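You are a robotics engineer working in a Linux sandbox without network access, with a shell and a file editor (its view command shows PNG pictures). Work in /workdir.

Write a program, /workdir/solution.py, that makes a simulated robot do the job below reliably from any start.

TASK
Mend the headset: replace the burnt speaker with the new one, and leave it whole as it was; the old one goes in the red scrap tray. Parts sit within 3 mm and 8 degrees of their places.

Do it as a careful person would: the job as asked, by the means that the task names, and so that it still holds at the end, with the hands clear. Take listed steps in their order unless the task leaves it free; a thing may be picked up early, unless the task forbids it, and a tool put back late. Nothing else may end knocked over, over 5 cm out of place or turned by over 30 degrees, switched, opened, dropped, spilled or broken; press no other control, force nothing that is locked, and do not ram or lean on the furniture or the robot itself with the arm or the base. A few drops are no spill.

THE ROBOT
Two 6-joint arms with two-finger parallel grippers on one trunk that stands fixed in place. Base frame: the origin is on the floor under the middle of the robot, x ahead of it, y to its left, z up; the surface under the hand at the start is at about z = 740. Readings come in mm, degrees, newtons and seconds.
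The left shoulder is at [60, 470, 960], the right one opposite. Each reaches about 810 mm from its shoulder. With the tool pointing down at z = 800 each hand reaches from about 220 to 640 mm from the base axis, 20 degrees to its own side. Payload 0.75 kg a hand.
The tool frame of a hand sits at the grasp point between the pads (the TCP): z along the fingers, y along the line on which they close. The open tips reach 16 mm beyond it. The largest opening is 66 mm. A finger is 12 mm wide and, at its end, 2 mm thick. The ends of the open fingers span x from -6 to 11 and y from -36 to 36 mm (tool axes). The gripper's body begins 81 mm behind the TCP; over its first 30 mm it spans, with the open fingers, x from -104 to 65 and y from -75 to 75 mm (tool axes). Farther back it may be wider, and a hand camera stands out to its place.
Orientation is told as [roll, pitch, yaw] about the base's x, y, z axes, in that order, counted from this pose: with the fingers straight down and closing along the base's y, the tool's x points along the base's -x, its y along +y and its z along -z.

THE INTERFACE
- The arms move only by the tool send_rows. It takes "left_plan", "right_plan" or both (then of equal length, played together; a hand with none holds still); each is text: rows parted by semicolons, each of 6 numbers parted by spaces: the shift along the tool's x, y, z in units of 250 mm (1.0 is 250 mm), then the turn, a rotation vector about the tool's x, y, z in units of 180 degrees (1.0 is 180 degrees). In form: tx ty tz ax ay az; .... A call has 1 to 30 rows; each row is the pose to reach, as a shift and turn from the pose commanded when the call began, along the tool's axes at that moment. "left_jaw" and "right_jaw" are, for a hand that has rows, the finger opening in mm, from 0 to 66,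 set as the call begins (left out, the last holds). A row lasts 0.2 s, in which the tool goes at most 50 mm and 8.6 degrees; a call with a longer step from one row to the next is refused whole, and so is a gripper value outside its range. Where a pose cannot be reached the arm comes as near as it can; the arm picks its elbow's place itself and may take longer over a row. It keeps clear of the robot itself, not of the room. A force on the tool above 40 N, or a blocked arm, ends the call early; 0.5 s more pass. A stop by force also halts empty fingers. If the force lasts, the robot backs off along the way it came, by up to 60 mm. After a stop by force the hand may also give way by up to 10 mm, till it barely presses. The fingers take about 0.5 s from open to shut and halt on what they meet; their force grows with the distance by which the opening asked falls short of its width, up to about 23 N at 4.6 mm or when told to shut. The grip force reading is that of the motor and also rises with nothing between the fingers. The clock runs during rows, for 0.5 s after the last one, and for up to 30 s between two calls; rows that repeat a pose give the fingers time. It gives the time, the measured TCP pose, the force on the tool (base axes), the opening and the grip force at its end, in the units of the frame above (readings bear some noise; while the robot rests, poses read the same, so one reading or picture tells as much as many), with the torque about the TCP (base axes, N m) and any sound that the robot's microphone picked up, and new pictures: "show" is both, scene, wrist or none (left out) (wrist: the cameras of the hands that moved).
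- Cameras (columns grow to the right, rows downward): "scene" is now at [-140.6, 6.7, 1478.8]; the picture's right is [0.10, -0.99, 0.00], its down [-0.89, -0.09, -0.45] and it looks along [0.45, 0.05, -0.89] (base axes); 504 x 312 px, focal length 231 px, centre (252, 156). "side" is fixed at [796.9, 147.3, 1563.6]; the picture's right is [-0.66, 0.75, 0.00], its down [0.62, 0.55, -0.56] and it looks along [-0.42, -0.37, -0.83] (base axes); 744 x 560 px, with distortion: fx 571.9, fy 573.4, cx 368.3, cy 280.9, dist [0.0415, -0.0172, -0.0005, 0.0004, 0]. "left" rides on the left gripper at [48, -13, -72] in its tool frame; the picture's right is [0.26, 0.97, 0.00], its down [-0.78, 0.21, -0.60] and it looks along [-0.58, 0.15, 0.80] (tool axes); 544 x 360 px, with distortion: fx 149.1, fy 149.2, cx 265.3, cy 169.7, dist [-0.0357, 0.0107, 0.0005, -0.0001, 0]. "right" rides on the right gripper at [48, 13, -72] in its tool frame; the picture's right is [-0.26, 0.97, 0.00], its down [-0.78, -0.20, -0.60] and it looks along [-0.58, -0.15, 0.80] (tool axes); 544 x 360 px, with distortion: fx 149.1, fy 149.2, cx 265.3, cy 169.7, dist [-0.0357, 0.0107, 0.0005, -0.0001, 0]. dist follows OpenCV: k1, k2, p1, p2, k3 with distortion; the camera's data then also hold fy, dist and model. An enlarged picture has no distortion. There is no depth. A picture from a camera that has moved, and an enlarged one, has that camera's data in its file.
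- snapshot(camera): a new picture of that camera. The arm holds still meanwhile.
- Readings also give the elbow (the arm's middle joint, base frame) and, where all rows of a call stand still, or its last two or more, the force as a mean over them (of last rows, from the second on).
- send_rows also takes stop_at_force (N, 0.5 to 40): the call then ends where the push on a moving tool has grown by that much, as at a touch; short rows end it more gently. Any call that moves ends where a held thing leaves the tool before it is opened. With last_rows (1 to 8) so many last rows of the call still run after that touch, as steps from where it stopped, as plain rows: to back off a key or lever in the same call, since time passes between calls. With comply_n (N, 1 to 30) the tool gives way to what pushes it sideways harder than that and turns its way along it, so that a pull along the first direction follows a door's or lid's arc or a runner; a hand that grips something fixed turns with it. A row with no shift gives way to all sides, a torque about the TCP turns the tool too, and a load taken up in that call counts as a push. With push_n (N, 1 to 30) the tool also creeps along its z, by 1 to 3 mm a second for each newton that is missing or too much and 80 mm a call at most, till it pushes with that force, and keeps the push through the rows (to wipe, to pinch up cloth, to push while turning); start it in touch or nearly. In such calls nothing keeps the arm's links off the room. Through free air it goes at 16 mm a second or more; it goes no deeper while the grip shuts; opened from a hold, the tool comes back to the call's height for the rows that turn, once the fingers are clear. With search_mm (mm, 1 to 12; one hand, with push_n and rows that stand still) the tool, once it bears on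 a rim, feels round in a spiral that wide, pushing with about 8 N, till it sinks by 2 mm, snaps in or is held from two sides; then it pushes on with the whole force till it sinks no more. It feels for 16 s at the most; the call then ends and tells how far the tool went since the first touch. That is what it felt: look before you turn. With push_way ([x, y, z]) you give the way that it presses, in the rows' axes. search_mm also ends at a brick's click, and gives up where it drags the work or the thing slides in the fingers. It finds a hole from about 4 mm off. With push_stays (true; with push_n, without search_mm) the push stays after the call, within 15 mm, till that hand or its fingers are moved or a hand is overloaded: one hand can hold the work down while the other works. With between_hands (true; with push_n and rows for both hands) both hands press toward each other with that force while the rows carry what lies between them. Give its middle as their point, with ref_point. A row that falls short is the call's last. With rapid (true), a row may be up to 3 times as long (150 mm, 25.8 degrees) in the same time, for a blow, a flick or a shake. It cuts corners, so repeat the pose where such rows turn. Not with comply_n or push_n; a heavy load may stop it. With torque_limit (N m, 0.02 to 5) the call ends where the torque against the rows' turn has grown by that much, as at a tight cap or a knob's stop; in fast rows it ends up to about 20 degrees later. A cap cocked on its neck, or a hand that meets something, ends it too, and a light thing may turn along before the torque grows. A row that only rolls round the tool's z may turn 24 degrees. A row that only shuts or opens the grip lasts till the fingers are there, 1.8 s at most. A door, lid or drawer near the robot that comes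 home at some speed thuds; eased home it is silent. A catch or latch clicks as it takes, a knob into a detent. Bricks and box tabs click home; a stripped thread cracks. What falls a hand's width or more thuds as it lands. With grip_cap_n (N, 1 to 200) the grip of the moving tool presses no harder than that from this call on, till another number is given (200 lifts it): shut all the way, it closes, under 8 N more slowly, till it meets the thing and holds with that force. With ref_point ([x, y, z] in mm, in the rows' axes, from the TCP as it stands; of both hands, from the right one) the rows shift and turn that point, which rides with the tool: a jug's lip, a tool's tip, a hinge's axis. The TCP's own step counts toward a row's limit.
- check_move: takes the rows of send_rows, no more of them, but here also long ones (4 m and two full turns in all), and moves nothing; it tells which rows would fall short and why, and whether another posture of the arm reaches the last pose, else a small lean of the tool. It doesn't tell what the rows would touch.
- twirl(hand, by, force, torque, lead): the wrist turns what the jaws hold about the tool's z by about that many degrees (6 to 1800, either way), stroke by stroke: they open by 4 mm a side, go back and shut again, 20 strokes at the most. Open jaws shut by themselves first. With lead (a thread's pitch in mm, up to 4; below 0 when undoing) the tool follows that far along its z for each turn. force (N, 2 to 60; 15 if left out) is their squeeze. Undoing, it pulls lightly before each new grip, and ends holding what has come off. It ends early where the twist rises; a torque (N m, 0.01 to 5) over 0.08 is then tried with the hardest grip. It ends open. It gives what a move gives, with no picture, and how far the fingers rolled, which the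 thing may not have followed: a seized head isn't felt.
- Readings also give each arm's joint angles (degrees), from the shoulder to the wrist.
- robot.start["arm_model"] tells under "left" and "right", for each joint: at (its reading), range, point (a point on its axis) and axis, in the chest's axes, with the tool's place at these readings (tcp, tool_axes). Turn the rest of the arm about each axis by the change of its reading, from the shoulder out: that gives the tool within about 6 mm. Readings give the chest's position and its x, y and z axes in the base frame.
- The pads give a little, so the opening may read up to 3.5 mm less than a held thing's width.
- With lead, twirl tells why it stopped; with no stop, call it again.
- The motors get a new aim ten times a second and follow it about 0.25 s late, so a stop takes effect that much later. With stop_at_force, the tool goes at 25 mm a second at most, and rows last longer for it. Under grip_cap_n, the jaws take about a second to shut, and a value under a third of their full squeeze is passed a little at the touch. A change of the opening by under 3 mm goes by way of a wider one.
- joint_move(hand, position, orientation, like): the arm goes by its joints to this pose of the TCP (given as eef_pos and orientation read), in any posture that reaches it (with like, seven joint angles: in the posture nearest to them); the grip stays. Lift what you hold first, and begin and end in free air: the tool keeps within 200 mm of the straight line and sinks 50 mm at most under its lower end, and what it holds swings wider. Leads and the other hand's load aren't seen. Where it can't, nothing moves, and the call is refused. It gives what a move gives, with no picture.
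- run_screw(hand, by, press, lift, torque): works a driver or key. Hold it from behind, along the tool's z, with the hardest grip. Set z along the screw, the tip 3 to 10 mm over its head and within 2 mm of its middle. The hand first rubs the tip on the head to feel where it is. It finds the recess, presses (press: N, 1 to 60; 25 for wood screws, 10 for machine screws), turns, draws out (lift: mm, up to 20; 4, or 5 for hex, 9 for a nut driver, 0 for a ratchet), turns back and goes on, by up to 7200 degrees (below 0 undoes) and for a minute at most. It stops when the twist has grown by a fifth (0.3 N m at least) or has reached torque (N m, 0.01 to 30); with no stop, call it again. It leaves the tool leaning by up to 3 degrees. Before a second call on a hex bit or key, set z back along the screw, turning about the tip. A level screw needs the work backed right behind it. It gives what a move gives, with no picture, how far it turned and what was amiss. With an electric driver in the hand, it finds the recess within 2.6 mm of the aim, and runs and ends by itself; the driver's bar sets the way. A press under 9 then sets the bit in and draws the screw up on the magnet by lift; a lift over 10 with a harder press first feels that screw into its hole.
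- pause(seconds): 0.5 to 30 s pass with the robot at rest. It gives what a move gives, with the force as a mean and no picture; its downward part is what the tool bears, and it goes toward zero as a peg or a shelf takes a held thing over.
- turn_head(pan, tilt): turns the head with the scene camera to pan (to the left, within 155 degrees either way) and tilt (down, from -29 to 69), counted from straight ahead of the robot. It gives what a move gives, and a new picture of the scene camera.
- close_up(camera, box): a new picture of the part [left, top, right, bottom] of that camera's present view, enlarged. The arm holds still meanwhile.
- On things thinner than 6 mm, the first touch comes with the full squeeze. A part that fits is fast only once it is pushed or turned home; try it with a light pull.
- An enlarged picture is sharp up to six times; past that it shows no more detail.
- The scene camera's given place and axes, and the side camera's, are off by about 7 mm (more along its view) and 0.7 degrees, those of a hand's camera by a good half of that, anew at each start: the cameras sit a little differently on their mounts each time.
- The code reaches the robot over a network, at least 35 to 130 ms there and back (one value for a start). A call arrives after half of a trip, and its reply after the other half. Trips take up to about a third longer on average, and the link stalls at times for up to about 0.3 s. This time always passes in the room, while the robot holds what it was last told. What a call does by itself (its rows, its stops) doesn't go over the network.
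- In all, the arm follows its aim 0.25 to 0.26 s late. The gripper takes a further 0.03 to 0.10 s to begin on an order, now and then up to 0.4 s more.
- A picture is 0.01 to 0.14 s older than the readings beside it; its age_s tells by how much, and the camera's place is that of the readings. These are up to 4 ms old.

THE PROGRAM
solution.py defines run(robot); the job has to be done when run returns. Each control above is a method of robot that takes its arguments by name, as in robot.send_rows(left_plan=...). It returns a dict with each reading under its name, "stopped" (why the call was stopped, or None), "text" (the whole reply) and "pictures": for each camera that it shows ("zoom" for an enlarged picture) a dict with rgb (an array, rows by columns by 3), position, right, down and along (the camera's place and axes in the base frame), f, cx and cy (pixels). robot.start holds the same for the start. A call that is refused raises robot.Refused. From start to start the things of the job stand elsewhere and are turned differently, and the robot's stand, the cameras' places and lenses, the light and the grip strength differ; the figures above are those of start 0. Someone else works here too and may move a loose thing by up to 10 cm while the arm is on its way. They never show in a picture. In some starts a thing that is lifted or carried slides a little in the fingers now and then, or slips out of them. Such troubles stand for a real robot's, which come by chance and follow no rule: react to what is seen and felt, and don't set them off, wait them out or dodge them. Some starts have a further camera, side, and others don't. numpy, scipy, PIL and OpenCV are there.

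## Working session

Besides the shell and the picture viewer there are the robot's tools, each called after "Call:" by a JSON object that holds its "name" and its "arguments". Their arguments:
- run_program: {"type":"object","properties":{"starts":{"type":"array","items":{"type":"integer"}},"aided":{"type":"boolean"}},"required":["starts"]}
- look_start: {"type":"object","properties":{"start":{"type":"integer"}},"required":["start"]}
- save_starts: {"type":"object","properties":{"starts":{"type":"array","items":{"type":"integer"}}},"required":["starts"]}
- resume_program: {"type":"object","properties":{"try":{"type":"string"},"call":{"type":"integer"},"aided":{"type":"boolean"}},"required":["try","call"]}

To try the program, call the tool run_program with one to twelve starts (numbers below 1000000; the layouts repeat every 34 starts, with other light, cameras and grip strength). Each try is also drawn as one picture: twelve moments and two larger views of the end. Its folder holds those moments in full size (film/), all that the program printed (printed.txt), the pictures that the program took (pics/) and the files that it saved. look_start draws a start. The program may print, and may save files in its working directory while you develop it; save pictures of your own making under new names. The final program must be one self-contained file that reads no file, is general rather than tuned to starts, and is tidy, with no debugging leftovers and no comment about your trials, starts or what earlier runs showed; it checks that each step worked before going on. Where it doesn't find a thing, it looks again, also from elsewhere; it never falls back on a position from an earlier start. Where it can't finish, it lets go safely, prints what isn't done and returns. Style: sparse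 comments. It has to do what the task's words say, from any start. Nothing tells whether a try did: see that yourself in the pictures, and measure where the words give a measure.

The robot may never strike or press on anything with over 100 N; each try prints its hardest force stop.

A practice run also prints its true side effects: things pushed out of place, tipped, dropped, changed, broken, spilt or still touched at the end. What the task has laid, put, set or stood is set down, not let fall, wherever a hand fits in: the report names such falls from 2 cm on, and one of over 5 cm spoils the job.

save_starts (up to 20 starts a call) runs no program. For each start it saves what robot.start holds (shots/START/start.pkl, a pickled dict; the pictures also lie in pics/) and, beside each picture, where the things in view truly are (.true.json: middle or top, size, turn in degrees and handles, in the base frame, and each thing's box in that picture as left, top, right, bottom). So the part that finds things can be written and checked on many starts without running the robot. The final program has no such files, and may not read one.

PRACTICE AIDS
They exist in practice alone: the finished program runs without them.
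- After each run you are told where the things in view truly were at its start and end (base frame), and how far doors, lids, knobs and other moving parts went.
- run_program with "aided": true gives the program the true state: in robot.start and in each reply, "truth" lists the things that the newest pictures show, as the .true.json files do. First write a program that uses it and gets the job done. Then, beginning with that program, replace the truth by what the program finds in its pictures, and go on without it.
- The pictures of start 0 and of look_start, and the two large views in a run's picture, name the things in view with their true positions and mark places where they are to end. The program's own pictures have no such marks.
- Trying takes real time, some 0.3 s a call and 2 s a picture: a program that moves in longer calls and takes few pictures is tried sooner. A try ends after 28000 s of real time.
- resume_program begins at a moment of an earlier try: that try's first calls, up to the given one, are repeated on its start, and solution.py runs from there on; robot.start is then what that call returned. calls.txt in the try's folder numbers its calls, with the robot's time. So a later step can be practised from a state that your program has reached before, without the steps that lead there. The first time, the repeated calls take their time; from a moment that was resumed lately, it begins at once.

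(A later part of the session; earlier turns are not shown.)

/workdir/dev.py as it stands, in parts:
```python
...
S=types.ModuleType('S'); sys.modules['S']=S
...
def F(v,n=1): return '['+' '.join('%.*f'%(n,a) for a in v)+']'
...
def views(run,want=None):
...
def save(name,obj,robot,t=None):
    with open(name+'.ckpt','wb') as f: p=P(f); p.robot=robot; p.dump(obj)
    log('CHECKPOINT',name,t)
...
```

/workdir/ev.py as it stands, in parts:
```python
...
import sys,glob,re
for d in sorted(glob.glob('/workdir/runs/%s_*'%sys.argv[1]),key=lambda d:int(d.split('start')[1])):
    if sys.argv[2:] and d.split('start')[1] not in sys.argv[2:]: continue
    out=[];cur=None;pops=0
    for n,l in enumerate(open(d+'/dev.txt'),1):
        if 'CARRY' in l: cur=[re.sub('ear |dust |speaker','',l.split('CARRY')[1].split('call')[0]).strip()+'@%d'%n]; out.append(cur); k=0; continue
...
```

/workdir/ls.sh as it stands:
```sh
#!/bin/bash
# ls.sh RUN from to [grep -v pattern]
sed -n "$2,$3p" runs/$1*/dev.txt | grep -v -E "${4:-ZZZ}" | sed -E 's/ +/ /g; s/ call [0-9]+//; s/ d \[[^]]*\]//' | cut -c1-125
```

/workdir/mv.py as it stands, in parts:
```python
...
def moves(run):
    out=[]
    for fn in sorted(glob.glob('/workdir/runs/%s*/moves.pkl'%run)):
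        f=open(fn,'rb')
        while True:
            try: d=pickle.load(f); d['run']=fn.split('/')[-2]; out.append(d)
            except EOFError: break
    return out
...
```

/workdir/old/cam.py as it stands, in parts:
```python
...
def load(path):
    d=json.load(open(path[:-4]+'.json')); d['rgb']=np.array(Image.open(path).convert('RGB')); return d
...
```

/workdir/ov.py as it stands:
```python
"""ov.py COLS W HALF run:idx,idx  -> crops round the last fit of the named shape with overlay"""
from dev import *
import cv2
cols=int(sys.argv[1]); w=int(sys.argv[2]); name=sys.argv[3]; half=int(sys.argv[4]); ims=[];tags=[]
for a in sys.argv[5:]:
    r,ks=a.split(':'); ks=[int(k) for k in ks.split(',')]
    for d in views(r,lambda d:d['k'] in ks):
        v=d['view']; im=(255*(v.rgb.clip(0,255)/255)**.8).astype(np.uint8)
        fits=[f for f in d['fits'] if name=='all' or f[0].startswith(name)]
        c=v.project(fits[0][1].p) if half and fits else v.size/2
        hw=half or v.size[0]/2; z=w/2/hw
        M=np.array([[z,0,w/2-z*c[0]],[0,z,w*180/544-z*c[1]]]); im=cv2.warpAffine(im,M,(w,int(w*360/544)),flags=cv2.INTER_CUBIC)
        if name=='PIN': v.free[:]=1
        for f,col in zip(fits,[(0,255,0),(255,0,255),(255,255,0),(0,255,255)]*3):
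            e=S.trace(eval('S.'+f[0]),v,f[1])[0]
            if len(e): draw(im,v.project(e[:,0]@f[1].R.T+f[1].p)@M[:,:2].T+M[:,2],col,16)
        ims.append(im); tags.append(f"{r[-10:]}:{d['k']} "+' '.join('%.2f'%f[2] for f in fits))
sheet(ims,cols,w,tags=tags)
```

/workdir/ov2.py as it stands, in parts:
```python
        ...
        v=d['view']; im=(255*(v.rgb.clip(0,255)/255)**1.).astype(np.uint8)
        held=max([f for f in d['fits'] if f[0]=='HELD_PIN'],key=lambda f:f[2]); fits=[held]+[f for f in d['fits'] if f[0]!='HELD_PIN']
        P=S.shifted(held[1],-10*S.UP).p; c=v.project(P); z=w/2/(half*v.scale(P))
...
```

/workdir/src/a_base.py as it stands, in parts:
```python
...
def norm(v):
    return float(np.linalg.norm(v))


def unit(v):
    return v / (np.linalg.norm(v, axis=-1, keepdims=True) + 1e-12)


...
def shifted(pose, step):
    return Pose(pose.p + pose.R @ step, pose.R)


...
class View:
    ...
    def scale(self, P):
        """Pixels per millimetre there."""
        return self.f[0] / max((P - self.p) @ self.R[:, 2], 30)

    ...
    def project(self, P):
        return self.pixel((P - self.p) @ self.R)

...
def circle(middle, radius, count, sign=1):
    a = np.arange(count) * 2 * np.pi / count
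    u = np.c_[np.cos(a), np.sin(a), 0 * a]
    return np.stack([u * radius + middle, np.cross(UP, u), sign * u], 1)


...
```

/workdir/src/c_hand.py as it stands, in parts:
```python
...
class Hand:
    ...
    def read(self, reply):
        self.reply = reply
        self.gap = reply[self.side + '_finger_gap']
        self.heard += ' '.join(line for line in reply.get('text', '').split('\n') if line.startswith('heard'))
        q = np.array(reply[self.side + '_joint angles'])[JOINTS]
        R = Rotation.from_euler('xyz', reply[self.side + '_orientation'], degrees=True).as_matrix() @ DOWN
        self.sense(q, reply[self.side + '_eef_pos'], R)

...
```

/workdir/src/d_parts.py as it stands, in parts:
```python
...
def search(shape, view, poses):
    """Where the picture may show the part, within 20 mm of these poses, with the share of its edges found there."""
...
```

View /workdir/pics/m1.png

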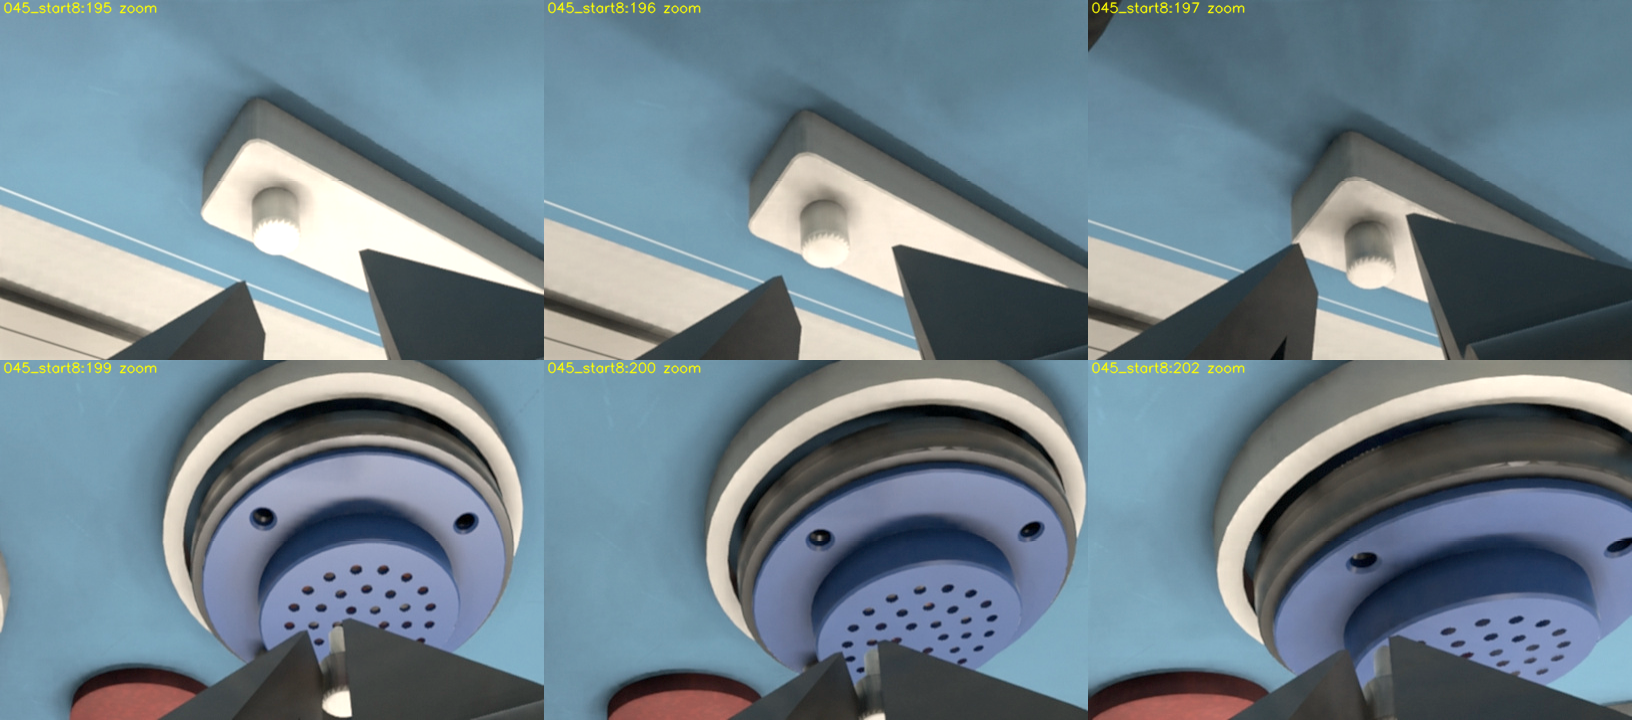

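```bash
cd /workdir && cat ov2.py; cat > blk.py <<'EOF'
"""blk.py RUN [max]: crops of blocked-pin pictures (first blocks only unless all)"""
from dev import *
import re,cv2
run=sys.argv[1]; mx=int(sys.argv[2]); ims=[];tags=[]
for d in sorted(glob.glob('runs/%s_*'%run),key=lambda d:int(d.split('start')[1])):
    lines=open(d+'/dev.txt').read().split('\n'); want={}; cnt=0
    for n,l in enumerate(lines):
        if 'INSERT' in l: cnt=0
        if 'FEEL' in l:
            cnt+=1
            if cnt>mx: continue
            k=next(int(re.search(r'#(\d+)',m).group(1)) for m in lines[n::-1] if 'zoom #' in m)
            sh=next(m.split()[-1] for m in lines[n::-1] if 'lowered' in m)
            want[k]=(l.split('FEEL')[1],sh)
    for v in views(d,lambda x:x['k'] in want):
        view=v['view']; pin=[f for f in v['fits'] if f[0]=='HELD_PIN'][-1][1]
        tip=S.shifted(pin,-(9.35+6)*S.UP).p
        uv=view.project(tip+[0,0,1]); h=int(9*view.scale(tip))
        M=np.float32([[150/h,0,150-uv[0]*150/h],[0,150/h,150-uv[1]*150/h]])
        im=cv2.warpAffine(255*(view.rgb.clip(0,255)/255)**.9,M,(300,300),flags=cv2.INTER_CUBIC).clip(0,255).astype(np.uint8)
        t=(view.project(tip)-uv)*150/h+150; cv2.circle(im,tuple(int(a) for a in t),2,(255,0,0),-1)
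        cv2.putText(im,'%s:%d sh%s %s'%(d.split('start')[1],v['k'],want[v['k']][1],want[v['k']][0]),(2,12),0,.42,(255,0,255),1,cv2.LINE_AA)
        ims.append(im)
cols=6
while len(ims)%cols: ims.append(ims[0]*0)
from PIL import Image
Image.fromarray(np.vstack([np.hstack(ims[i:i+cols]) for i in range(0,len(ims),cols)])).save('pics/m1.png'); print(len(ims))
EOF
python3 blk.py 045 2
```

```text
"""ov2.py COLS W HALF run:idx,idx  -> crops round the held pin's tip with overlays of all fits"""
from dev import *
import cv2
cols=int(sys.argv[1]); w=int(sys.argv[2]); half=float(sys.argv[3]); ims=[];tags=[]
for a in sys.argv[4:]:
    r,ks=a.split(':'); ks=[int(k) for k in ks.split(',')]
    for d in views(r,lambda d:d['k'] in ks):
        v=d['view']; im=(255*(v.rgb.clip(0,255)/255)**1.).astype(np.uint8)
        held=max([f for f in d['fits'] if f[0]=='HELD_PIN'],key=lambda f:f[2]); fits=[held]+[f for f in d['fits'] if f[0]!='HELD_PIN']
        P=S.shifted(held[1],-10*S.UP).p; c=v.project(P); z=w/2/(half*v.scale(P))
        M=np.array([[z,0,w/2-z*c[0]],[0,z,w*180/544-z*c[1]]]); im=cv2.warpAffine(im,M,(w,int(w*360/544)),flags=cv2.INTER_CUBIC)
        v.free[:]=1
        for f,col in zip(fits,[(0,255,0),(255,0,255),(255,255,0),(0,255,255)]*3):
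            e=S.trace(eval('S.'+f[0]),v,f[1])[0]
            if len(e): draw(im,v.project(e[:,0]@f[1].R.T+f[1].p)@M[:,:2].T+M[:,2],col,16)
        ims.append(im); tags.append(f"{r[-10:]}:{d['k']} "+' '.join('%.2f'%f[2] for f in fits))
sheet(ims,cols,w,tags=tags)
24
```

View /workdir/pics/m1.png

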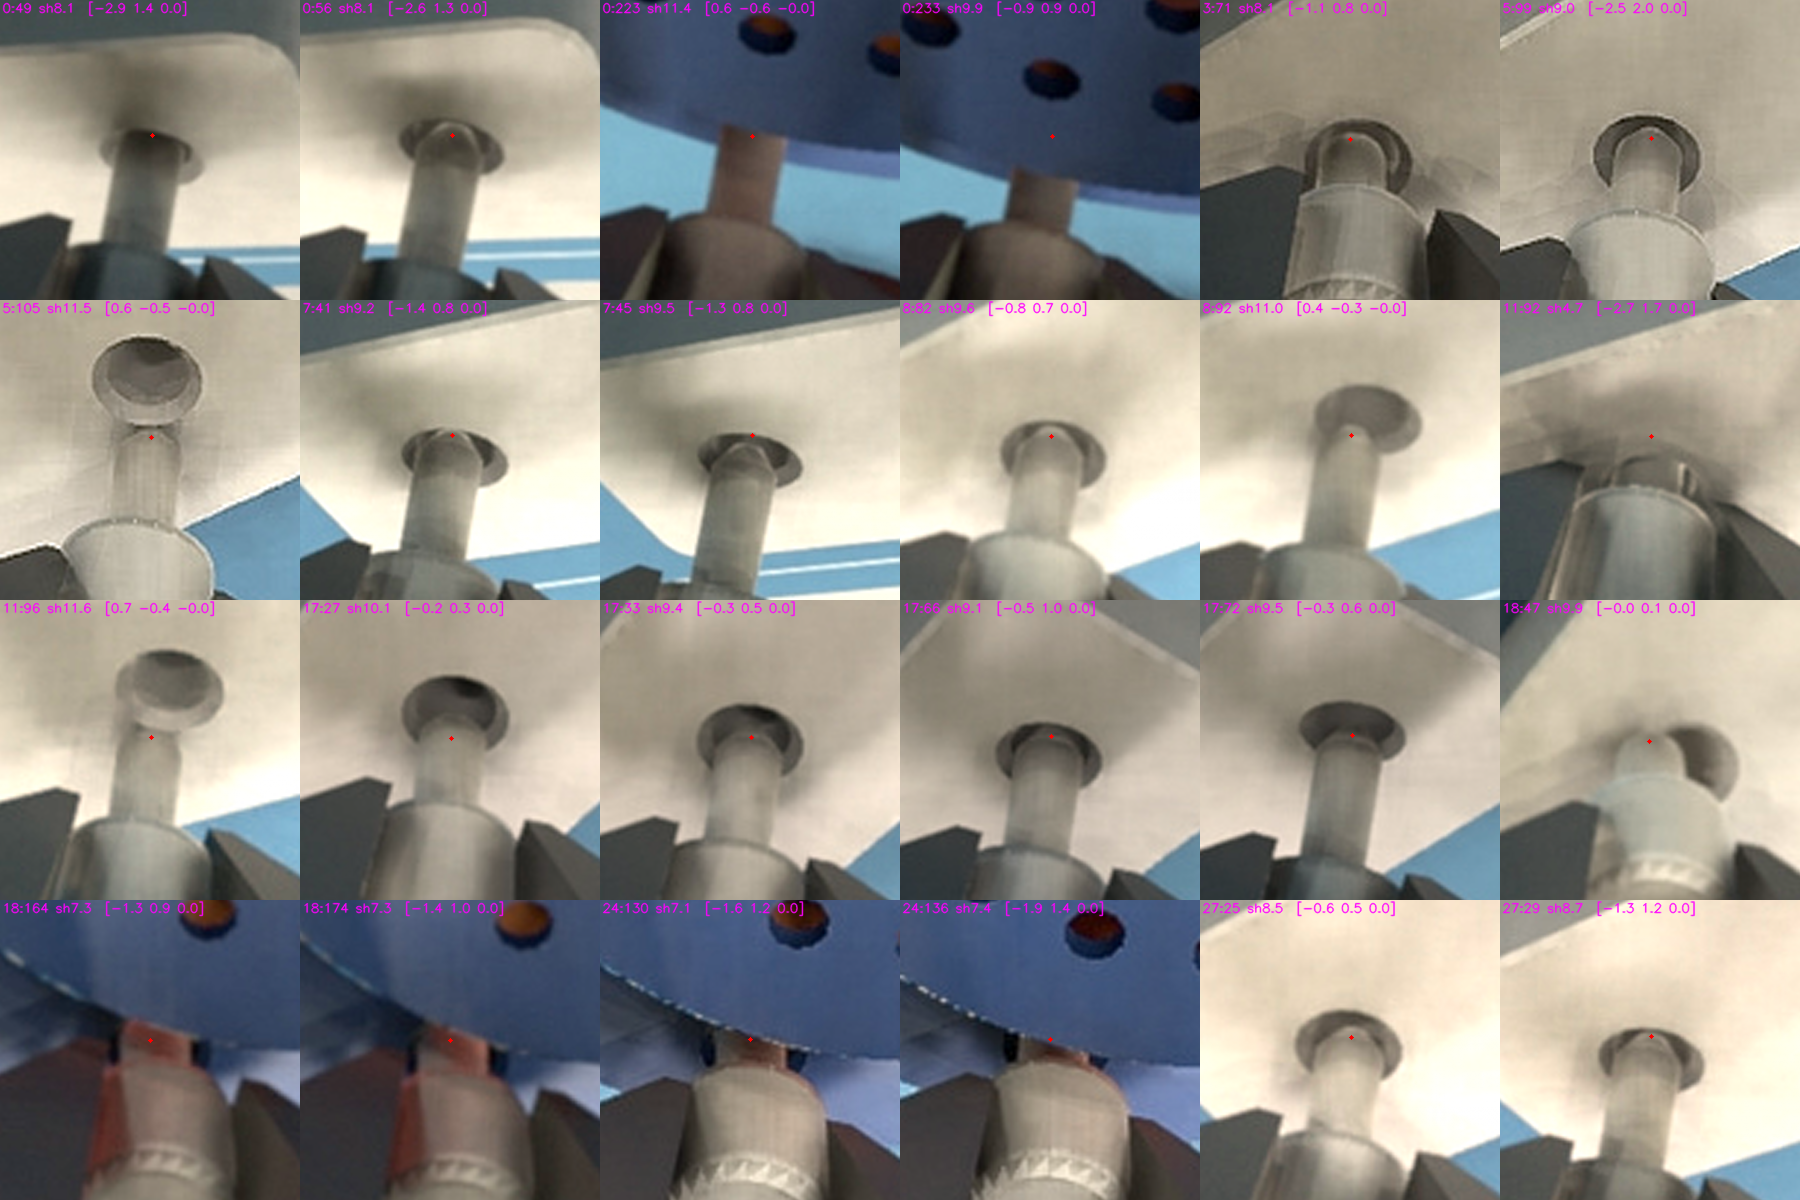

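```bash
cd /workdir && nproc; ./ls.sh 045_start8 1505 1548 "ZZZ"; python3 ov.py 3 600 all 272 045_start8:195,196,197
```

```text
2
 802.1 === CARRY pin
 802.1 PICK ['pin']
 802.1 plan right cost 8.4 yaw 51 lean 25 turn -30 off [-1.1 -1.1 3.7] goal [-23.6 -20.5 773.0]
 803.6 l go [25.0 -24.1 850.0] miss [-1.0 -0.6 0.4] 
 805.7 l go [-77.1 464.4 930.0] miss [1.1 0.2 6.5] 
 808.0 r go [50.6 -30.9 860.0] miss [-0.8 0.4 -0.4] 
 808.0 look #193 0.86 jump [-0.8 -0.5 0.5]
 809.6 r go [128.6 59.5 807.0] miss [-0.8 -1.6 -2.1] 
 810.5 r go [128.6 59.5 799.6] miss [-0.5 -1.2 -2.0] 
 813.6 grip 18 -> 18.6
 813.6 look #194 0.86 jump [-2.3 -1.1 0.6]
 813.6 zoom #195
 813.6 fit RACK_TOP [131.8 115.5 765.7] t[-0.3 -0.3] y0.1 q0.88
 813.6 hole filled True
 813.6 measure True [131.9 55.5 766.0] t[-0.3 -0.3] y0.1 TRUE [134 57 762] t0 y-62.0
 813.6 CLOSE_IN
 814.9 r go [127.9 58.5 799.0] miss [-1.5 -0.6 -3.4] 
 815.8 r go [129.3 56.6 790.0] miss [-1.6 -0.7 -3.1] 
 815.8 zoom #196
 815.8 fit RACK_TOP [130.4 113.9 763.4] t[-0.2 -0.2] y0.2 q0.87
 815.8 hole filled True
 815.8 measure True [130.6 53.9 763.6] t[-0.2 -0.2] y0.2 TRUE [134 57 762] t0 y-62.0
 816.7 r glide [1.2 -2.2 -5.3] miss [0.7 0.7 1.6] at [129.6 54.5 783.2]
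 817.6 r glide [0.1 -1.8 -6.6] miss [-0.1 -0.8 -1.9] at [129.6 52.0 774.7]
 817.6 zoom #197
 817.6 fit RACK_TOP [129.0 112.4 762.8] t[-0.1 -0.2] y0.0 q0.17
 817.6 measure False [130.6 53.9 763.6] t[-0.2 -0.2] y0.2 TRUE [134 57 762] t0 y-62.0
 818.6 r glide [-0.0 -0.0 -3.5] miss [-0.9 -1.2 -2.2] at [128.7 50.7 769.0]
 819.5 r glide [-0.0 -0.0 -1.7] miss [0.2 0.1 0.6] at [128.9 50.8 767.9]
 819.5 lowered, short 0.6
 821.9 grip 0 -> 6.8
 823.5 r go [128.3 51.7 772.8] miss [-1.1 -1.4 -4.1] 
 824.3 r go [128.3 51.7 777.8] miss [-0.6 -1.0 -4.2] 
 826.0 r go [128.3 51.7 783.8] miss [0.4 -0.6 -2.0] 
 826.0 INSERT
 826.9 r go [128.6 51.1 811.5] miss [-0.5 0.9 -0.9] 
 828.2 r go [55.2 31.9 811.5] miss [-0.5 1.2 1.4] 
 829.6 r go [-28.3 -14.6 811.5] miss [-0.1 2.1 4.3] 
 830.5 r go [-28.3 -14.6 810.9] miss [0.4 1.4 3.0] 
 830.5 look #198 0.99 jump [-0.6 0.5 0.2]
 830.5 zoom #199
 830.5 fit HELD_PIN [-25.8 -11.6 815.6] t[3.0 -1.3] y20.1 q0.37
 830.5 fit HELD_PIN [-25.7 -11.7 811.1] t[-3.6 8.0] y20.2 q0.49
 830.5 held [1.7 -0.1 9.0] [-26.6 -12.0 805.2] t[-3.6 8.0] y-29.9 TRUE [-19 -9 810] t3 y-87.0
```

View /workdir/pics/m1.png

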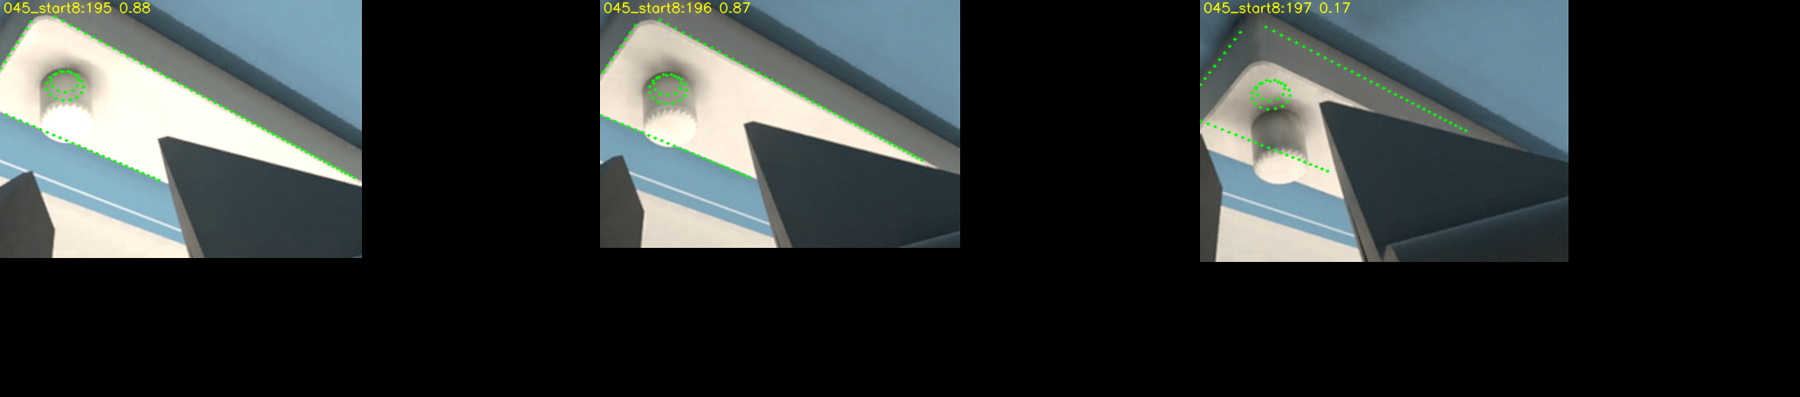

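```bash
cd /workdir && cat > jump.py <<'EOF'
from dev import *
rows=[]
for d in sorted(glob.glob('runs/%s_*'%sys.argv[1]),key=lambda d:int(d.split('start')[1])):
    prev=None
    with open(d+'/views.pkl','rb') as f:
        k=-1
        while True:
            try: v=pickle.load(f)
            except EOFError: break
            k+=1
            if v['tag']!='zoom': prev=None; continue
            fits=[f for f in v['fits'] if f[0] in('RACK_TOP','PLATE')]
            if not fits or any(f[0]=='CUP' for f in v['fits']): prev=None; continue
            f0=fits[-1]
            if prev and prev[0]==f0[0] and S.norm(prev[1]['pose'].p-v['pose'].p)<30:
                dl=f0[1].p-f0[3].p; R=v['pose'].R; ray=S.unit(v['pose'].p-v['view'].p); side=S.unit(np.cross(S.UP,ray)); up=np.cross(ray,side)
                rows.append((int(d.split('start')[1]),k,f0[0]=='PLATE',f0[2],dl@ray,dl@side,dl@up,*(v['q']-prev[1]['q']),*v['q']))
            prev=(f0[0],v)
r=np.array(rows); np.save('jump.npy',r)
for pl in(0,1):
    s=r[r[:,2]==pl]; print('plate' if pl else 'rack',len(s),'fail',(s[:,3]<.5).sum(),'std',s[s[:,3]>.5,4:7].std(0),'mean',s[s[:,3]>.5,4:7].mean(0),'p95',np.percentile(abs(s[s[:,3]>.5,4:7]),95,axis=0))
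big=r[(abs(r[:,5:7]).max(1)>1.6)|(r[:,3]<.5)]
for b in big[:60]: print('%d:%d pl%d q%.2f'%tuple(b[:4]),F(b[4:7]),'dq',F(b[7:13]),'q',F(b[13:],0))
print(len(big))
EOF
python3 jump.py 045
```

```text
rack 475 fail 2 std [0.24 0.32 0.39] mean [ 0.01 -0.   -0.01] p95 [0.49 0.67 0.72]
plate 428 fail 10 std [0.42 0.29 0.52] mean [ 0.   -0.01 -0.02] p95 [0.81 0.6  1.16]
0:233 pl1 q0.97 [1.0 0.2 1.8] dq [-0.0 0.8 0.4 -0.2 -1.7 0.1] q [57 68 31 -4 52 7]
0:287 pl1 q0.00 [0.0 0.0 0.0] dq [-0.4 1.0 0.8 0.2 -1.7 -0.4] q [43 38 81 2 49 -4]
1:298 pl1 q0.59 [-0.9 1.7 -1.4] dq [-0.2 0.6 0.9 -0.0 -1.4 -0.2] q [58 47 63 -1 66 16]
1:300 pl1 q0.00 [0.0 0.0 0.0] dq [-0.3 0.4 1.5 0.0 -1.8 -0.3] q [58 47 64 -1 66 16]
3:40 pl0 q0.83 [-0.6 -0.2 2.2] dq [0.1 -0.7 -0.2 -0.5 0.3 0.5] q [43 44 77 -7 34 12]
5:99 pl0 q0.43 [-0.4 -0.5 -2.3] dq [0.0 0.9 0.1 0.4 -1.1 -0.4] q [30 46 75 11 37 -29]
5:213 pl1 q0.00 [0.0 0.0 0.0] dq [0.6 -0.7 3.6 -1.9 -4.7 1.4] q [49 44 67 -3 59 30]
5:214 pl1 q0.00 [0.0 0.0 0.0] dq [0.4 1.0 0.1 -0.1 -0.5 0.5] q [49 45 67 -3 59 30]
5:215 pl1 q0.41 [-0.6 1.3 -1.0] dq [-0.5 -1.6 1.4 0.6 -1.4 -0.6] q [49 44 69 -2 57 30]
5:216 pl1 q0.00 [0.0 0.0 0.0] dq [0.3 0.6 0.6 -0.1 -1.3 0.5] q [49 44 69 -2 56 30]
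7:39 pl0 q0.82 [-0.8 -0.1 -2.1] dq [0.4 -4.4 14.0 -0.4 -18.6 0.6] q [37 49 69 1 32 -3]
7:64 pl0 q0.72 [-0.4 1.7 0.3] dq [-0.0 -0.8 -0.1 -0.5 0.4 0.5] q [26 48 66 10 57 -38]
7:67 pl1 q0.97 [0.8 -0.4 -2.3] dq [-0.1 0.5 1.1 0.6 -1.6 -0.3] q [50 51 60 -0 53 0]
7:68 pl1 q0.97 [-0.6 0.1 1.8] dq [0.3 0.7 0.9 0.1 -1.6 0.2] q [50 52 61 0 51 1]
7:233 pl1 q0.00 [0.0 0.0 0.0] dq [0.3 0.7 0.5 -0.1 -1.2 0.4] q [48 50 57 -3 70 18]
8:56 pl0 q0.81 [-1.3 0.1 2.0] dq [-0.1 -0.5 -0.9 -0.2 1.2 0.6] q [50 60 45 -7 49 -1]
8:196 pl0 q0.87 [-0.1 -0.4 -3.1] dq [-0.6 1.2 -0.7 1.2 -0.1 -1.2] q [49 64 38 -5 57 -3]
8:197 pl0 q0.17 [-1.1 -0.4 -1.8] dq [-0.4 -0.1 2.3 0.3 -2.7 -0.4] q [49 64 40 -4 54 -3]
13:237 pl1 q0.00 [0.0 0.0 0.0] dq [0.3 0.5 1.1 -0.1 -1.6 0.4] q [48 48 62 -3 67 30]
18:190 pl1 q0.27 [0.4 -0.6 0.3] dq [-0.4 -1.0 -2.0 -0.3 2.3 0.1] q [61 45 68 -7 57 15]
24:136 pl1 q0.90 [0.6 0.3 2.6] dq [0.0 0.6 0.4 -0.0 -1.4 0.0] q [54 49 65 1 54 5]
24:148 pl1 q0.92 [-0.0 -0.4 2.6] dq [0.0 0.4 0.2 0.0 -0.9 -0.0] q [54 49 65 2 54 5]
24:149 pl1 q0.95 [-1.1 0.9 -2.9] dq [0.0 -2.5 -1.2 0.1 3.7 0.1] q [54 46 64 2 58 5]
24:156 pl1 q0.26 [1.2 -1.2 0.8] dq [0.0 0.6 0.4 -0.1 -1.5 0.0] q [54 48 65 1 53 5]
24:160 pl1 q0.99 [1.4 -0.5 1.7] dq [0.0 0.4 0.1 0.0 -1.0 0.0] q [54 48 65 2 54 5]
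25
```

```bash
cd /workdir && cat > jump2.py <<'EOF'
from dev import *
def load(p):
    out=[]
    with open(p,'rb') as f:
        while True:
            try: out.append(pickle.load(f))
            except EOFError: return out
for s,ks in ((8,(55,56,57,195,196,197)),(7,(66,67,68,69)),(3,(39,40,41))):
    V=load('runs/045_start%d/views.pkl'%s); M=load('runs/045_start%d/moves.pkl'%s)
    for k in ks:
        v=V[k]; m=[m for m in M if m['t']<=v['time']+1e-6][-1]
        f0=[f for f in v['fits'] if f[0] in('RACK_TOP','PLATE')]
        print(s,k,'creep',F(v['q']-m['q'],2),'dq',F(m['q']-m['q0'],2),'q-c',F(m['q']-m['c'],2),'dt %.1f'%(m['t']-m['t0']),F(f0[-1][1].p) if f0 else '')
EOF
python3 jump2.py; ls runs/045_start8 | head; ls runs/045_start8/pics | tail -3; cat runs/045_start8/pics/$(ls runs/045_start8/pics | grep json | tail -1) | head -c 600
```

```text
8 55 creep [0.03 -0.25 0.56 -0.19 -0.26 0.15] dq [-0.03 0.51 0.13 0.14 -0.75 -0.14] q-c [0.12 0.29 0.42 0.08 -0.11 -0.29] dt 0.8 [132.0 115.3 764.9]
8 56 creep [-0.03 -0.39 0.63 -0.08 -0.37 0.05] dq [0.04 -1.40 -0.46 0.06 1.45 -0.12] q-c [0.05 2.39 0.53 -0.28 0.14 0.18] dt 0.8 [132.0 115.5 767.3]
8 57 creep [0.02 -0.00 0.13 -0.02 -0.19 0.04] dq [48.21 61.20 -71.44 -0.01 11.91 5.76] q-c [0.06 0.22 1.19 -0.09 -0.38 0.01] dt 2.2 
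8 195 creep [0.03 0.48 -0.19 0.12 0.59 0.06] dq [-0.01 0.16 1.20 0.05 -1.74 0.13] q-c [0.00 0.15 0.74 -0.25 -0.17 0.13] dt 0.9 [131.8 115.5 765.7]
8 196 creep [-0.05 0.03 0.38 0.09 0.04 -0.15] dq [-0.28 0.46 0.76 0.33 -1.13 -0.45] q-c [0.30 0.47 0.42 -0.51 0.16 0.51] dt 0.9 [130.4 113.9 763.4]
8 197 creep [-0.02 -0.24 0.52 -0.05 -0.22 -0.02] dq [-0.18 -0.22 2.13 0.15 -2.02 -0.21] q-c [0.15 2.01 0.30 -0.09 0.07 0.15] dt 0.9 [129.0 112.4 762.8]
7 66 creep [0.05 -0.01 -0.09 -0.21 0.16 0.07] dq [-0.77 -0.23 0.91 -0.49 -0.78 0.60] q-c [0.11 2.18 0.52 0.09 -0.08 -0.05] dt 0.8 [0.4 1.2 776.8]
7 67 creep [0.03 0.14 -0.03 0.01 0.09 0.15] dq [0.09 0.33 1.14 0.26 -1.67 0.13] q-c [-0.11 0.27 0.37 -0.16 0.00 -0.16] dt 0.8 [-0.5 1.5 774.5]
7 68 creep [0.06 -0.10 0.15 -0.14 -0.08 0.22] dq [0.21 0.25 0.58 0.09 -0.83 0.04] q-c [-0.15 0.63 -0.34 0.25 0.65 -0.46] dt 0.8 [0.1 1.1 776.3]
7 69 creep [0.03 0.09 -0.20 0.01 0.13 -0.02] dq [0.34 0.24 1.13 -0.16 -1.37 0.52] q-c [-0.02 0.32 0.17 -0.12 0.26 0.16] dt 0.8 [-0.4 0.8 775.9]
3 39 creep [-0.00 -0.00 0.09 0.05 -0.15 -0.08] dq [0.14 0.22 0.71 -0.32 -0.91 0.53] q-c [-0.14 0.43 -0.02 0.28 0.44 -0.39] dt 0.8 [135.7 116.2 764.6]
3 40 creep [0.05 -0.00 0.06 -0.05 -0.15 0.13] dq [0.02 -1.61 -0.47 0.07 1.79 -0.18] q-c [-0.01 2.20 0.54 -0.26 0.10 0.18] dt 0.8 [136.5 115.6 766.7]
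3 41 creep [-0.09 -0.32 0.68 0.06 -0.42 -0.52] dq [6.90 4.16 -8.57 5.71 15.82 -40.60] q-c [0.06 0.47 0.82 -0.20 -0.29 0.41] dt 1.3 
calls.txt
dev.txt
film
film.png
moves.pkl
pics
printed.txt
solution.py
views.pkl
996_zoom.png
999_zoom.json
999_zoom.png
{"position": [264.4, -68.5, 852.0], "right": [-0.2162, 0.9686, 0.1233], "down": [0.3338, -0.0453, 0.9415], "along": [0.9175, 0.2447, -0.3136], "f": 552.9, "cx": 351.5, "cy": 405.4, "age_s": 0.127}
```

```bash
cd /workdir && cat > jump3.py <<'EOF'
from dev import *
def load(p):
    out=[]
    with open(p,'rb') as f:
        while True:
            try: out.append(pickle.load(f))
            except EOFError: return out
for s in (8,7,3,17,0,27):
    V=load('runs/045_start%d/views.pkl'%s); M=load('runs/045_start%d/moves.pkl'%s)
    a=[];b=[];last=None
    for v in V:
        if 'q' not in v: continue
        m=[m for m in M if m['t']<=v['time']+1e-6 and m['side']==v['side']]
        if not m: continue
        m=m[-1]
        if abs(m['t']-v['time'])>1e-6: continue
        if last is not None and last['time']==v['time']: b.append(m['J'][:3]@(v['q']-last['q']))
        elif m['t']-m['t0']<1.1: a.append(m['J'][:3]@(v['q']-m['q']))
        last=v
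    a=np.array(a);b=np.array(b)
    print(s,len(a),'first',F(a.mean(0),2),F(a.std(0),2),F(np.percentile(np.linalg.norm(a,axis=1),(50,75,90,99))),'| second',len(b),F(b.mean(0),2),F(b.std(0),2),F(np.percentile(np.linalg.norm(b,axis=1),(50,75,90,99))))
EOF
python3 jump3.py; sed -n 200,212p runs/045_start8/calls.txt | cut -c1-200
```

```text
8 142 first [-0.39 -0.69 -0.36] [0.28 0.33 0.40] [1.0 1.2 1.3 2.1] | second 17 [0.08 -0.00 -0.05] [0.36 0.20 0.21] [0.2 0.3 0.7 1.4]
7 147 first [-0.08 -0.25 0.03] [0.28 0.25 0.34] [0.5 0.6 0.9 1.3] | second 20 [0.04 -0.07 -0.08] [0.30 0.26 0.29] [0.2 0.3 0.5 1.7]
3 207 first [-0.58 0.23 -0.19] [0.31 0.32 0.24] [0.7 0.9 1.2 1.5] | second 23 [-0.02 -0.06 -0.19] [0.16 0.16 0.48] [0.2 0.5 1.0 1.5]
17 88 first [0.82 -0.77 -0.12] [0.21 0.38 0.24] [1.2 1.4 1.5 1.7] | second 5 [0.01 0.02 -0.09] [0.08 0.05 0.25] [0.3 0.4 0.4 0.4]
0 184 first [-0.46 -0.12 -0.10] [0.24 0.23 0.28] [0.6 0.7 0.9 1.4] | second 24 [-0.08 0.03 -0.28] [0.28 0.28 0.71] [0.3 0.6 0.8 3.1]
27 59 first [0.33 -0.42 0.18] [0.26 0.27 0.31] [0.7 0.8 1.0 1.4] | second 21 [0.00 -0.01 -0.02] [0.22 0.17 0.26] [0.2 0.5 0.6 0.9]
200 188.7 s joint_move
201 189.6 s joint_move
202 189.7 s snapshot
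203 189.9 s close_up
204 191.5 s joint_move
205 191.6 s snapshot
206 191.8 s close_up
207 193.1 s joint_move
208 193.2 s close_up
209 194.3 s joint_move
210 195.2 s joint_move
211 195.3 s close_up
212 196.4 s joint_move
```

```bash
cd /workdir && cat > jump4.py <<'EOF'
from dev import *
def load(p):
    out=[]
    with open(p,'rb') as f:
        while True:
            try: out.append(pickle.load(f))
            except EOFError: return out
class R:
    pass
for s in (8,7,3,17,0,27,11,5):
    V=load('runs/045_start%d/views.pkl'%s); M=load('runs/045_start%d/moves.pkl'%s)
    for side in('left','right'):
        a=[];last=None
        for v in V:
            if 'q' not in v or v['side']!=side: continue
            m=[m for m in M if m['t']<=v['time']+1e-6 and m['side']==v['side']]
            if not m: continue
            m=m[-1]
            if abs(m['t']-v['time'])>1e-6: continue
            if (last is None or last['time']!=v['time']) and m['t']-m['t0']<1.1:
                d=m['J']@(v['q']-m['q']); Rr=v['pose'].R
                a.append(np.r_[Rr.T@d[:3],Rr.T@d[3:],d])
            last=v
        a=np.array(a)
        if len(a)>5: print(s,side,len(a),'tool',F(a[:,:6].mean(0),2),F(a[:,:6].std(0),2),'base sd',F(a[:,6:].std(0),2))
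EOF
python3 jump4.py; python3 - <<'EOF'
import pickle,numpy as np
np.set_printoptions(precision=3,suppress=True)
for s in (0,3,17):
    d=pickle.load(open('/workdir/shots/%d/start.pkl'%s,'rb'))
    print(s,d['left_eef_pos'],d['left_orientation'],d['arm_model']['left']['tcp'],d['chest position'],{k:v for k,v in d['pictures']['left'].items() if k in('position','along','age_s')})
EOF
```

```text
8 left 61 tool [-0.13 -0.48 0.41 0.02 -0.04 -0.00] [0.24 0.24 0.24 0.04 0.04 0.04] base sd [0.33 0.21 0.24 0.04 0.04 0.04]
8 right 81 tool [1.05 -0.14 0.22 0.03 0.04 -0.05] [0.33 0.20 0.42 0.04 0.07 0.04] base sd [0.20 0.28 0.48 0.06 0.06 0.04]
7 left 135 tool [-0.13 -0.19 -0.03 -0.05 -0.00 -0.02] [0.31 0.21 0.29 0.04 0.05 0.04] base sd [0.22 0.25 0.30 0.04 0.04 0.05]
7 right 12 tool [0.28 -0.69 0.46 -0.02 0.02 -0.02] [0.18 0.18 0.17 0.02 0.04 0.03] base sd [0.14 0.18 0.20 0.03 0.03 0.03]
3 left 171 tool [0.53 -0.32 0.16 -0.00 -0.07 0.01] [0.24 0.24 0.23 0.04 0.04 0.03] base sd [0.23 0.33 0.23 0.04 0.03 0.03]
3 right 36 tool [0.26 0.97 0.02 -0.00 0.07 -0.05] [0.20 0.34 0.23 0.05 0.03 0.03] base sd [0.37 0.26 0.23 0.03 0.03 0.03]
17 left 84 tool [-0.68 0.50 0.81 -0.00 0.00 0.01] [0.17 0.25 0.28 0.03 0.03 0.03] base sd [0.21 0.26 0.23 0.03 0.03 0.03]
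0 left 106 tool [0.37 -0.42 -0.07 0.11 0.06 0.10] [0.28 0.22 0.24 0.03 0.06 0.04] base sd [0.24 0.21 0.30 0.05 0.05 0.05]
0 right 78 tool [0.40 0.07 -0.04 0.01 -0.07 0.04] [0.23 0.18 0.25 0.04 0.04 0.03] base sd [0.19 0.21 0.24 0.03 0.04 0.04]
27 left 55 tool [-0.56 0.02 -0.01 -0.05 0.04 0.02] [0.22 0.24 0.32 0.03 0.04 0.05] base sd [0.19 0.24 0.31 0.03 0.04 0.05]
11 left 86 tool [0.28 -0.24 0.12 -0.01 0.03 0.00] [0.24 0.28 0.23 0.04 0.04 0.03] base sd [0.22 0.29 0.26 0.03 0.04 0.04]
5 left 122 tool [0.09 0.44 0.15 -0.00 -0.09 -0.05] [0.35 0.27 0.52 0.05 0.07 0.04] base sd [0.33 0.25 0.58 0.08 0.06 0.04]
5 right 9 tool [-0.17 0.41 0.87 -0.03 0.11 0.00] [0.71 0.27 0.77 0.02 0.15 0.04] base sd [0.33 0.42 0.95 0.11 0.11 0.04]
0 [350.6, 31.2, 1006.3] [0.8, 0.5, -0.3] [350.7, 31.2, 46.3] [0.1, -0.0, 959.9] {'position': array([ 303. ,   18. , 1079.5]), 'along': array([ 0.57 ,  0.163, -0.805]), 'age_s': 0.05}
3 [347.4, 56.8, 971.4] [0.8, 0.5, -0.3] [347.6, 56.9, 11.4] [0.0, -0.1, 960.1] {'position': array([ 300.1,   44. , 1044.8]), 'along': array([ 0.57 ,  0.161, -0.806]), 'age_s': 0.141}
17 [349.2, 46.5, 971.3] [0.9, 0.5, -0.3] [349.0, 46.4, 11.3] [-0.1, 0.1, 960.0] {'position': array([ 301.5,   32.1, 1044.7]), 'along': array([ 0.57 ,  0.163, -0.805]), 'age_s': 0.035}
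```

```bash
cd /workdir && cat ov.py; ./ls.sh 045_start1 1060 1146 "glide| go " | head -60
```

```text
"""ov.py COLS W HALF run:idx,idx  -> crops round the last fit of the named shape with overlay"""
from dev import *
import cv2
cols=int(sys.argv[1]); w=int(sys.argv[2]); name=sys.argv[3]; half=int(sys.argv[4]); ims=[];tags=[]
for a in sys.argv[5:]:
    r,ks=a.split(':'); ks=[int(k) for k in ks.split(',')]
    for d in views(r,lambda d:d['k'] in ks):
        v=d['view']; im=(255*(v.rgb.clip(0,255)/255)**.8).astype(np.uint8)
        fits=[f for f in d['fits'] if name=='all' or f[0].startswith(name)]
        c=v.project(fits[0][1].p) if half and fits else v.size/2
        hw=half or v.size[0]/2; z=w/2/hw
        M=np.array([[z,0,w/2-z*c[0]],[0,z,w*180/544-z*c[1]]]); im=cv2.warpAffine(im,M,(w,int(w*360/544)),flags=cv2.INTER_CUBIC)
        if name=='PIN': v.free[:]=1
        for f,col in zip(fits,[(0,255,0),(255,0,255),(255,255,0),(0,255,255)]*3):
            e=S.trace(eval('S.'+f[0]),v,f[1])[0]
            if len(e): draw(im,v.project(e[:,0]@f[1].R.T+f[1].p)@M[:,:2].T+M[:,2],col,16)
        ims.append(im); tags.append(f"{r[-10:]}:{d['k']} "+' '.join('%.2f'%f[2] for f in fits))
sheet(ims,cols,w,tags=tags)
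 613.1 lowered, short 7.3
 613.1 zoom #122
 613.1 fit PLATE [-0.2 -0.0 784.1] t[-3.9 -2.7] y-1.5 q0.87
 613.1 held [-1.1 -0.1 -1.2] [-0.2 -0.0 784.1] t[-3.9 -2.7] y-1.5 TRUE [0 0 782] t5 y-92.0
 613.1 fit CUP [0.0 1.8 771.8] t[0.7 -0.6] y-1.5 q0.78
 615.8 zoom #123
 615.8 fit PLATE [-0.6 1.0 812.5] t[-4.1 -3.0] y-1.2 q0.87
 615.8 held [-1.2 -0.0 -1.0] [-0.6 1.0 812.5] t[-4.1 -3.0] y-1.2 TRUE [-1 1 811] t5 y-91.0
 615.8 fit CUP [0.3 2.0 771.9] t[0.7 -0.6] y-1.5 q0.77
 615.8 CLOSE_IN
 617.8 zoom #124
 617.8 fit PLATE [3.1 1.5 802.0] t[0.5 -0.6] y-1.5 q0.87
 617.8 held [-1.2 -0.0 -1.0] [3.1 1.5 802.0] t[0.5 -0.6] y-1.5 TRUE [3 2 800] t1 y-91.0
 617.8 fit CUP [0.3 2.5 771.9] t[0.7 -0.6] y-1.4 q0.47
 619.7 zoom #125
 619.7 fit PLATE [-0.4 2.0 790.2] t[0.6 -0.5] y-1.4 q0.87
 619.7 held [-1.1 -0.1 -1.1] [-0.4 2.0 790.2] t[0.6 -0.5] y-1.4 TRUE [0 2 788] t1 y-91.0
 619.7 fit CUP [0.2 1.6 771.9] t[0.7 -0.6] y-1.5 q0.84
 623.8 lowered, short 6.2
 623.8 zoom #126
 623.8 fit PLATE [-0.4 1.4 783.1] t[-7.2 -4.4] y-1.9 q0.85
 623.8 held [-1.4 -0.1 -1.7] [-0.4 1.4 783.1] t[-7.2 -4.4] y-1.9 TRUE [0 2 781] t9 y-92.0
 623.8 fit CUP [-0.0 1.7 771.8] t[0.7 -0.6] y-1.5 q0.91
 626.5 zoom #127
 626.5 fit PLATE [0.2 1.7 812.2] t[-3.0 -2.9] y-1.4 q0.87
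 626.5 held [-1.4 -0.0 -1.7] [0.2 1.7 812.2] t[-3.0 -2.9] y-1.4 TRUE [0 2 810] t4 y-92.0
 626.5 fit CUP [0.2 1.6 771.8] t[0.7 -0.6] y-1.9 q0.59
 626.5 CLOSE_IN
 628.6 zoom #128
 628.6 fit PLATE [3.1 3.3 800.4] t[0.7 -0.4] y-2.0 q0.88
 628.6 held [-1.3 -0.1 -1.7] [3.1 3.3 800.4] t[0.7 -0.4] y-2.0 TRUE [3 3 798] t1 y-92.0
 628.6 fit CUP [0.4 2.2 771.8] t[0.7 -0.6] y-1.9 q0.56
 630.4 zoom #129
 630.4 fit PLATE [0.7 2.3 791.5] t[0.5 -0.5] y-2.0 q0.89
 630.4 held [-1.4 -0.0 -1.7] [0.7 2.3 791.5] t[0.5 -0.5] y-2.0 TRUE [1 3 789] t1 y-92.0
 630.4 fit CUP [0.1 1.4 771.8] t[0.7 -0.6] y-1.9 q0.65
 632.3 zoom #130
 632.3 fit PLATE [3.4 1.8 802.6] t[0.5 -0.9] y-2.0 q0.89
 632.3 held [-1.4 -0.1 -1.7] [3.4 1.8 802.6] t[0.5 -0.9] y-2.0 TRUE [4 2 801] t1 y-92.0
 632.3 fit CUP [0.1 0.8 771.8] t[0.7 -0.6] y-1.8 q0.69
 634.1 zoom #131
 634.1 fit PLATE [-0.3 1.2 791.6] t[0.6 -0.9] y-2.1 q0.89
 634.1 held [-1.4 -0.0 -1.7] [-0.3 1.2 791.6] t[0.6 -0.9] y-2.1 TRUE [0 1 790] t1 y-92.0
 634.1 fit CUP [0.3 1.5 771.8] t[0.7 -0.6] y-1.8 q0.88
 638.2 lowered, short 6.9
 638.2 zoom #132
 638.2 fit PLATE [0.4 -0.0 783.7] t[8.8 3.2] y-2.1 q0.70
 638.2 fit PLATE [0.4 0.0 783.6] t[9.8 3.7] y-1.9 q0.87
 638.2 held [-0.7 -0.0 -2.1] [0.4 0.0 783.6] t[9.8 3.7] y-1.9 TRUE [1 0 782] t10 y-92.0
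 638.2 fit CUP [-0.1 1.6 771.7] t[0.7 -0.6] y-1.8 q0.61
 640.8 grip 59 -> 59.2
 643.9 zoom #133
 643.9 fit PLATE [2.2 1.4 777.1] t[0.6 -0.2] y-1.4 q0.84
 643.9 fit CUP [-1.1 1.6 771.6] t[0.7 -0.7] y-1.8 q0.58
 643.9 SEATED False [2.2 1.4 777.1] t[0.6 -0.2] y-1.4 TRUE [2 2 775] t1 y-91.0 cup [-1.1 1.6 771.6] t[0.7 -0.7] y-1.8
 643.9 PICK ['plate']
 643.9 plan right cost 2.4 yaw -0 lean 4 turn -0 off [-0.0 -0.0 0.2] goal [-1.2 1.5 777.6]
```

```bash
cd /workdir && ./ls.sh 045_start1 1008 1060 "glide| go " | grep -E "plan|zoom|fit|held"; python3 ov.py 3 620 CUP 0 045_start1:119,120,121,125,126,133
```

```text
 581.9 plan left cost 1.4 yaw -60 lean 12 turn 2 off [0.0 -0.0 0.7] goal [-0.5 -0.9 778.3]
 590.2 zoom #116
 590.2 fit PLATE [18.9 112.3 758.5] t[0.4 0.1] y-2.8 q0.88
 603.7 zoom #118
 603.7 fit CUP [1.3 2.0 771.6] t[0.7 -0.6] y-1.2 q0.75
 605.9 zoom #119
 605.9 fit PLATE [5.1 2.2 810.6] t[0.4 -0.8] y-1.3 q0.83
 605.9 held [-0.9 -0.0 -0.8] [5.1 2.2 810.6] t[0.4 -0.8] y-1.3 TRUE [5 2 809] t1 y-91.0
 605.9 fit CUP [0.5 2.0 771.9] t[0.7 -0.6] y-1.4 q0.72
 607.1 zoom #120
 607.1 fit PLATE [3.2 2.8 801.8] t[0.9 -0.2] y-1.4 q0.84
 607.1 held [-0.8 -0.1 -1.0] [3.2 2.8 801.8] t[0.9 -0.2] y-1.4 TRUE [3 3 800] t1 y-91.0
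 607.1 fit CUP [0.3 1.9 771.9] t[0.7 -0.6] y-1.5 q0.82
 609.0 zoom #121
 609.0 fit PLATE [0.6 1.7 791.2] t[0.9 -0.0] y-1.3 q0.85
 609.0 held [-0.7 -0.1 -1.1] [0.6 1.7 791.2] t[0.9 -0.0] y-1.3 TRUE [1 2 789] t1 y-91.0
 609.0 fit CUP [-0.2 1.9 771.9] t[0.7 -0.6] y-1.5 q0.72
```

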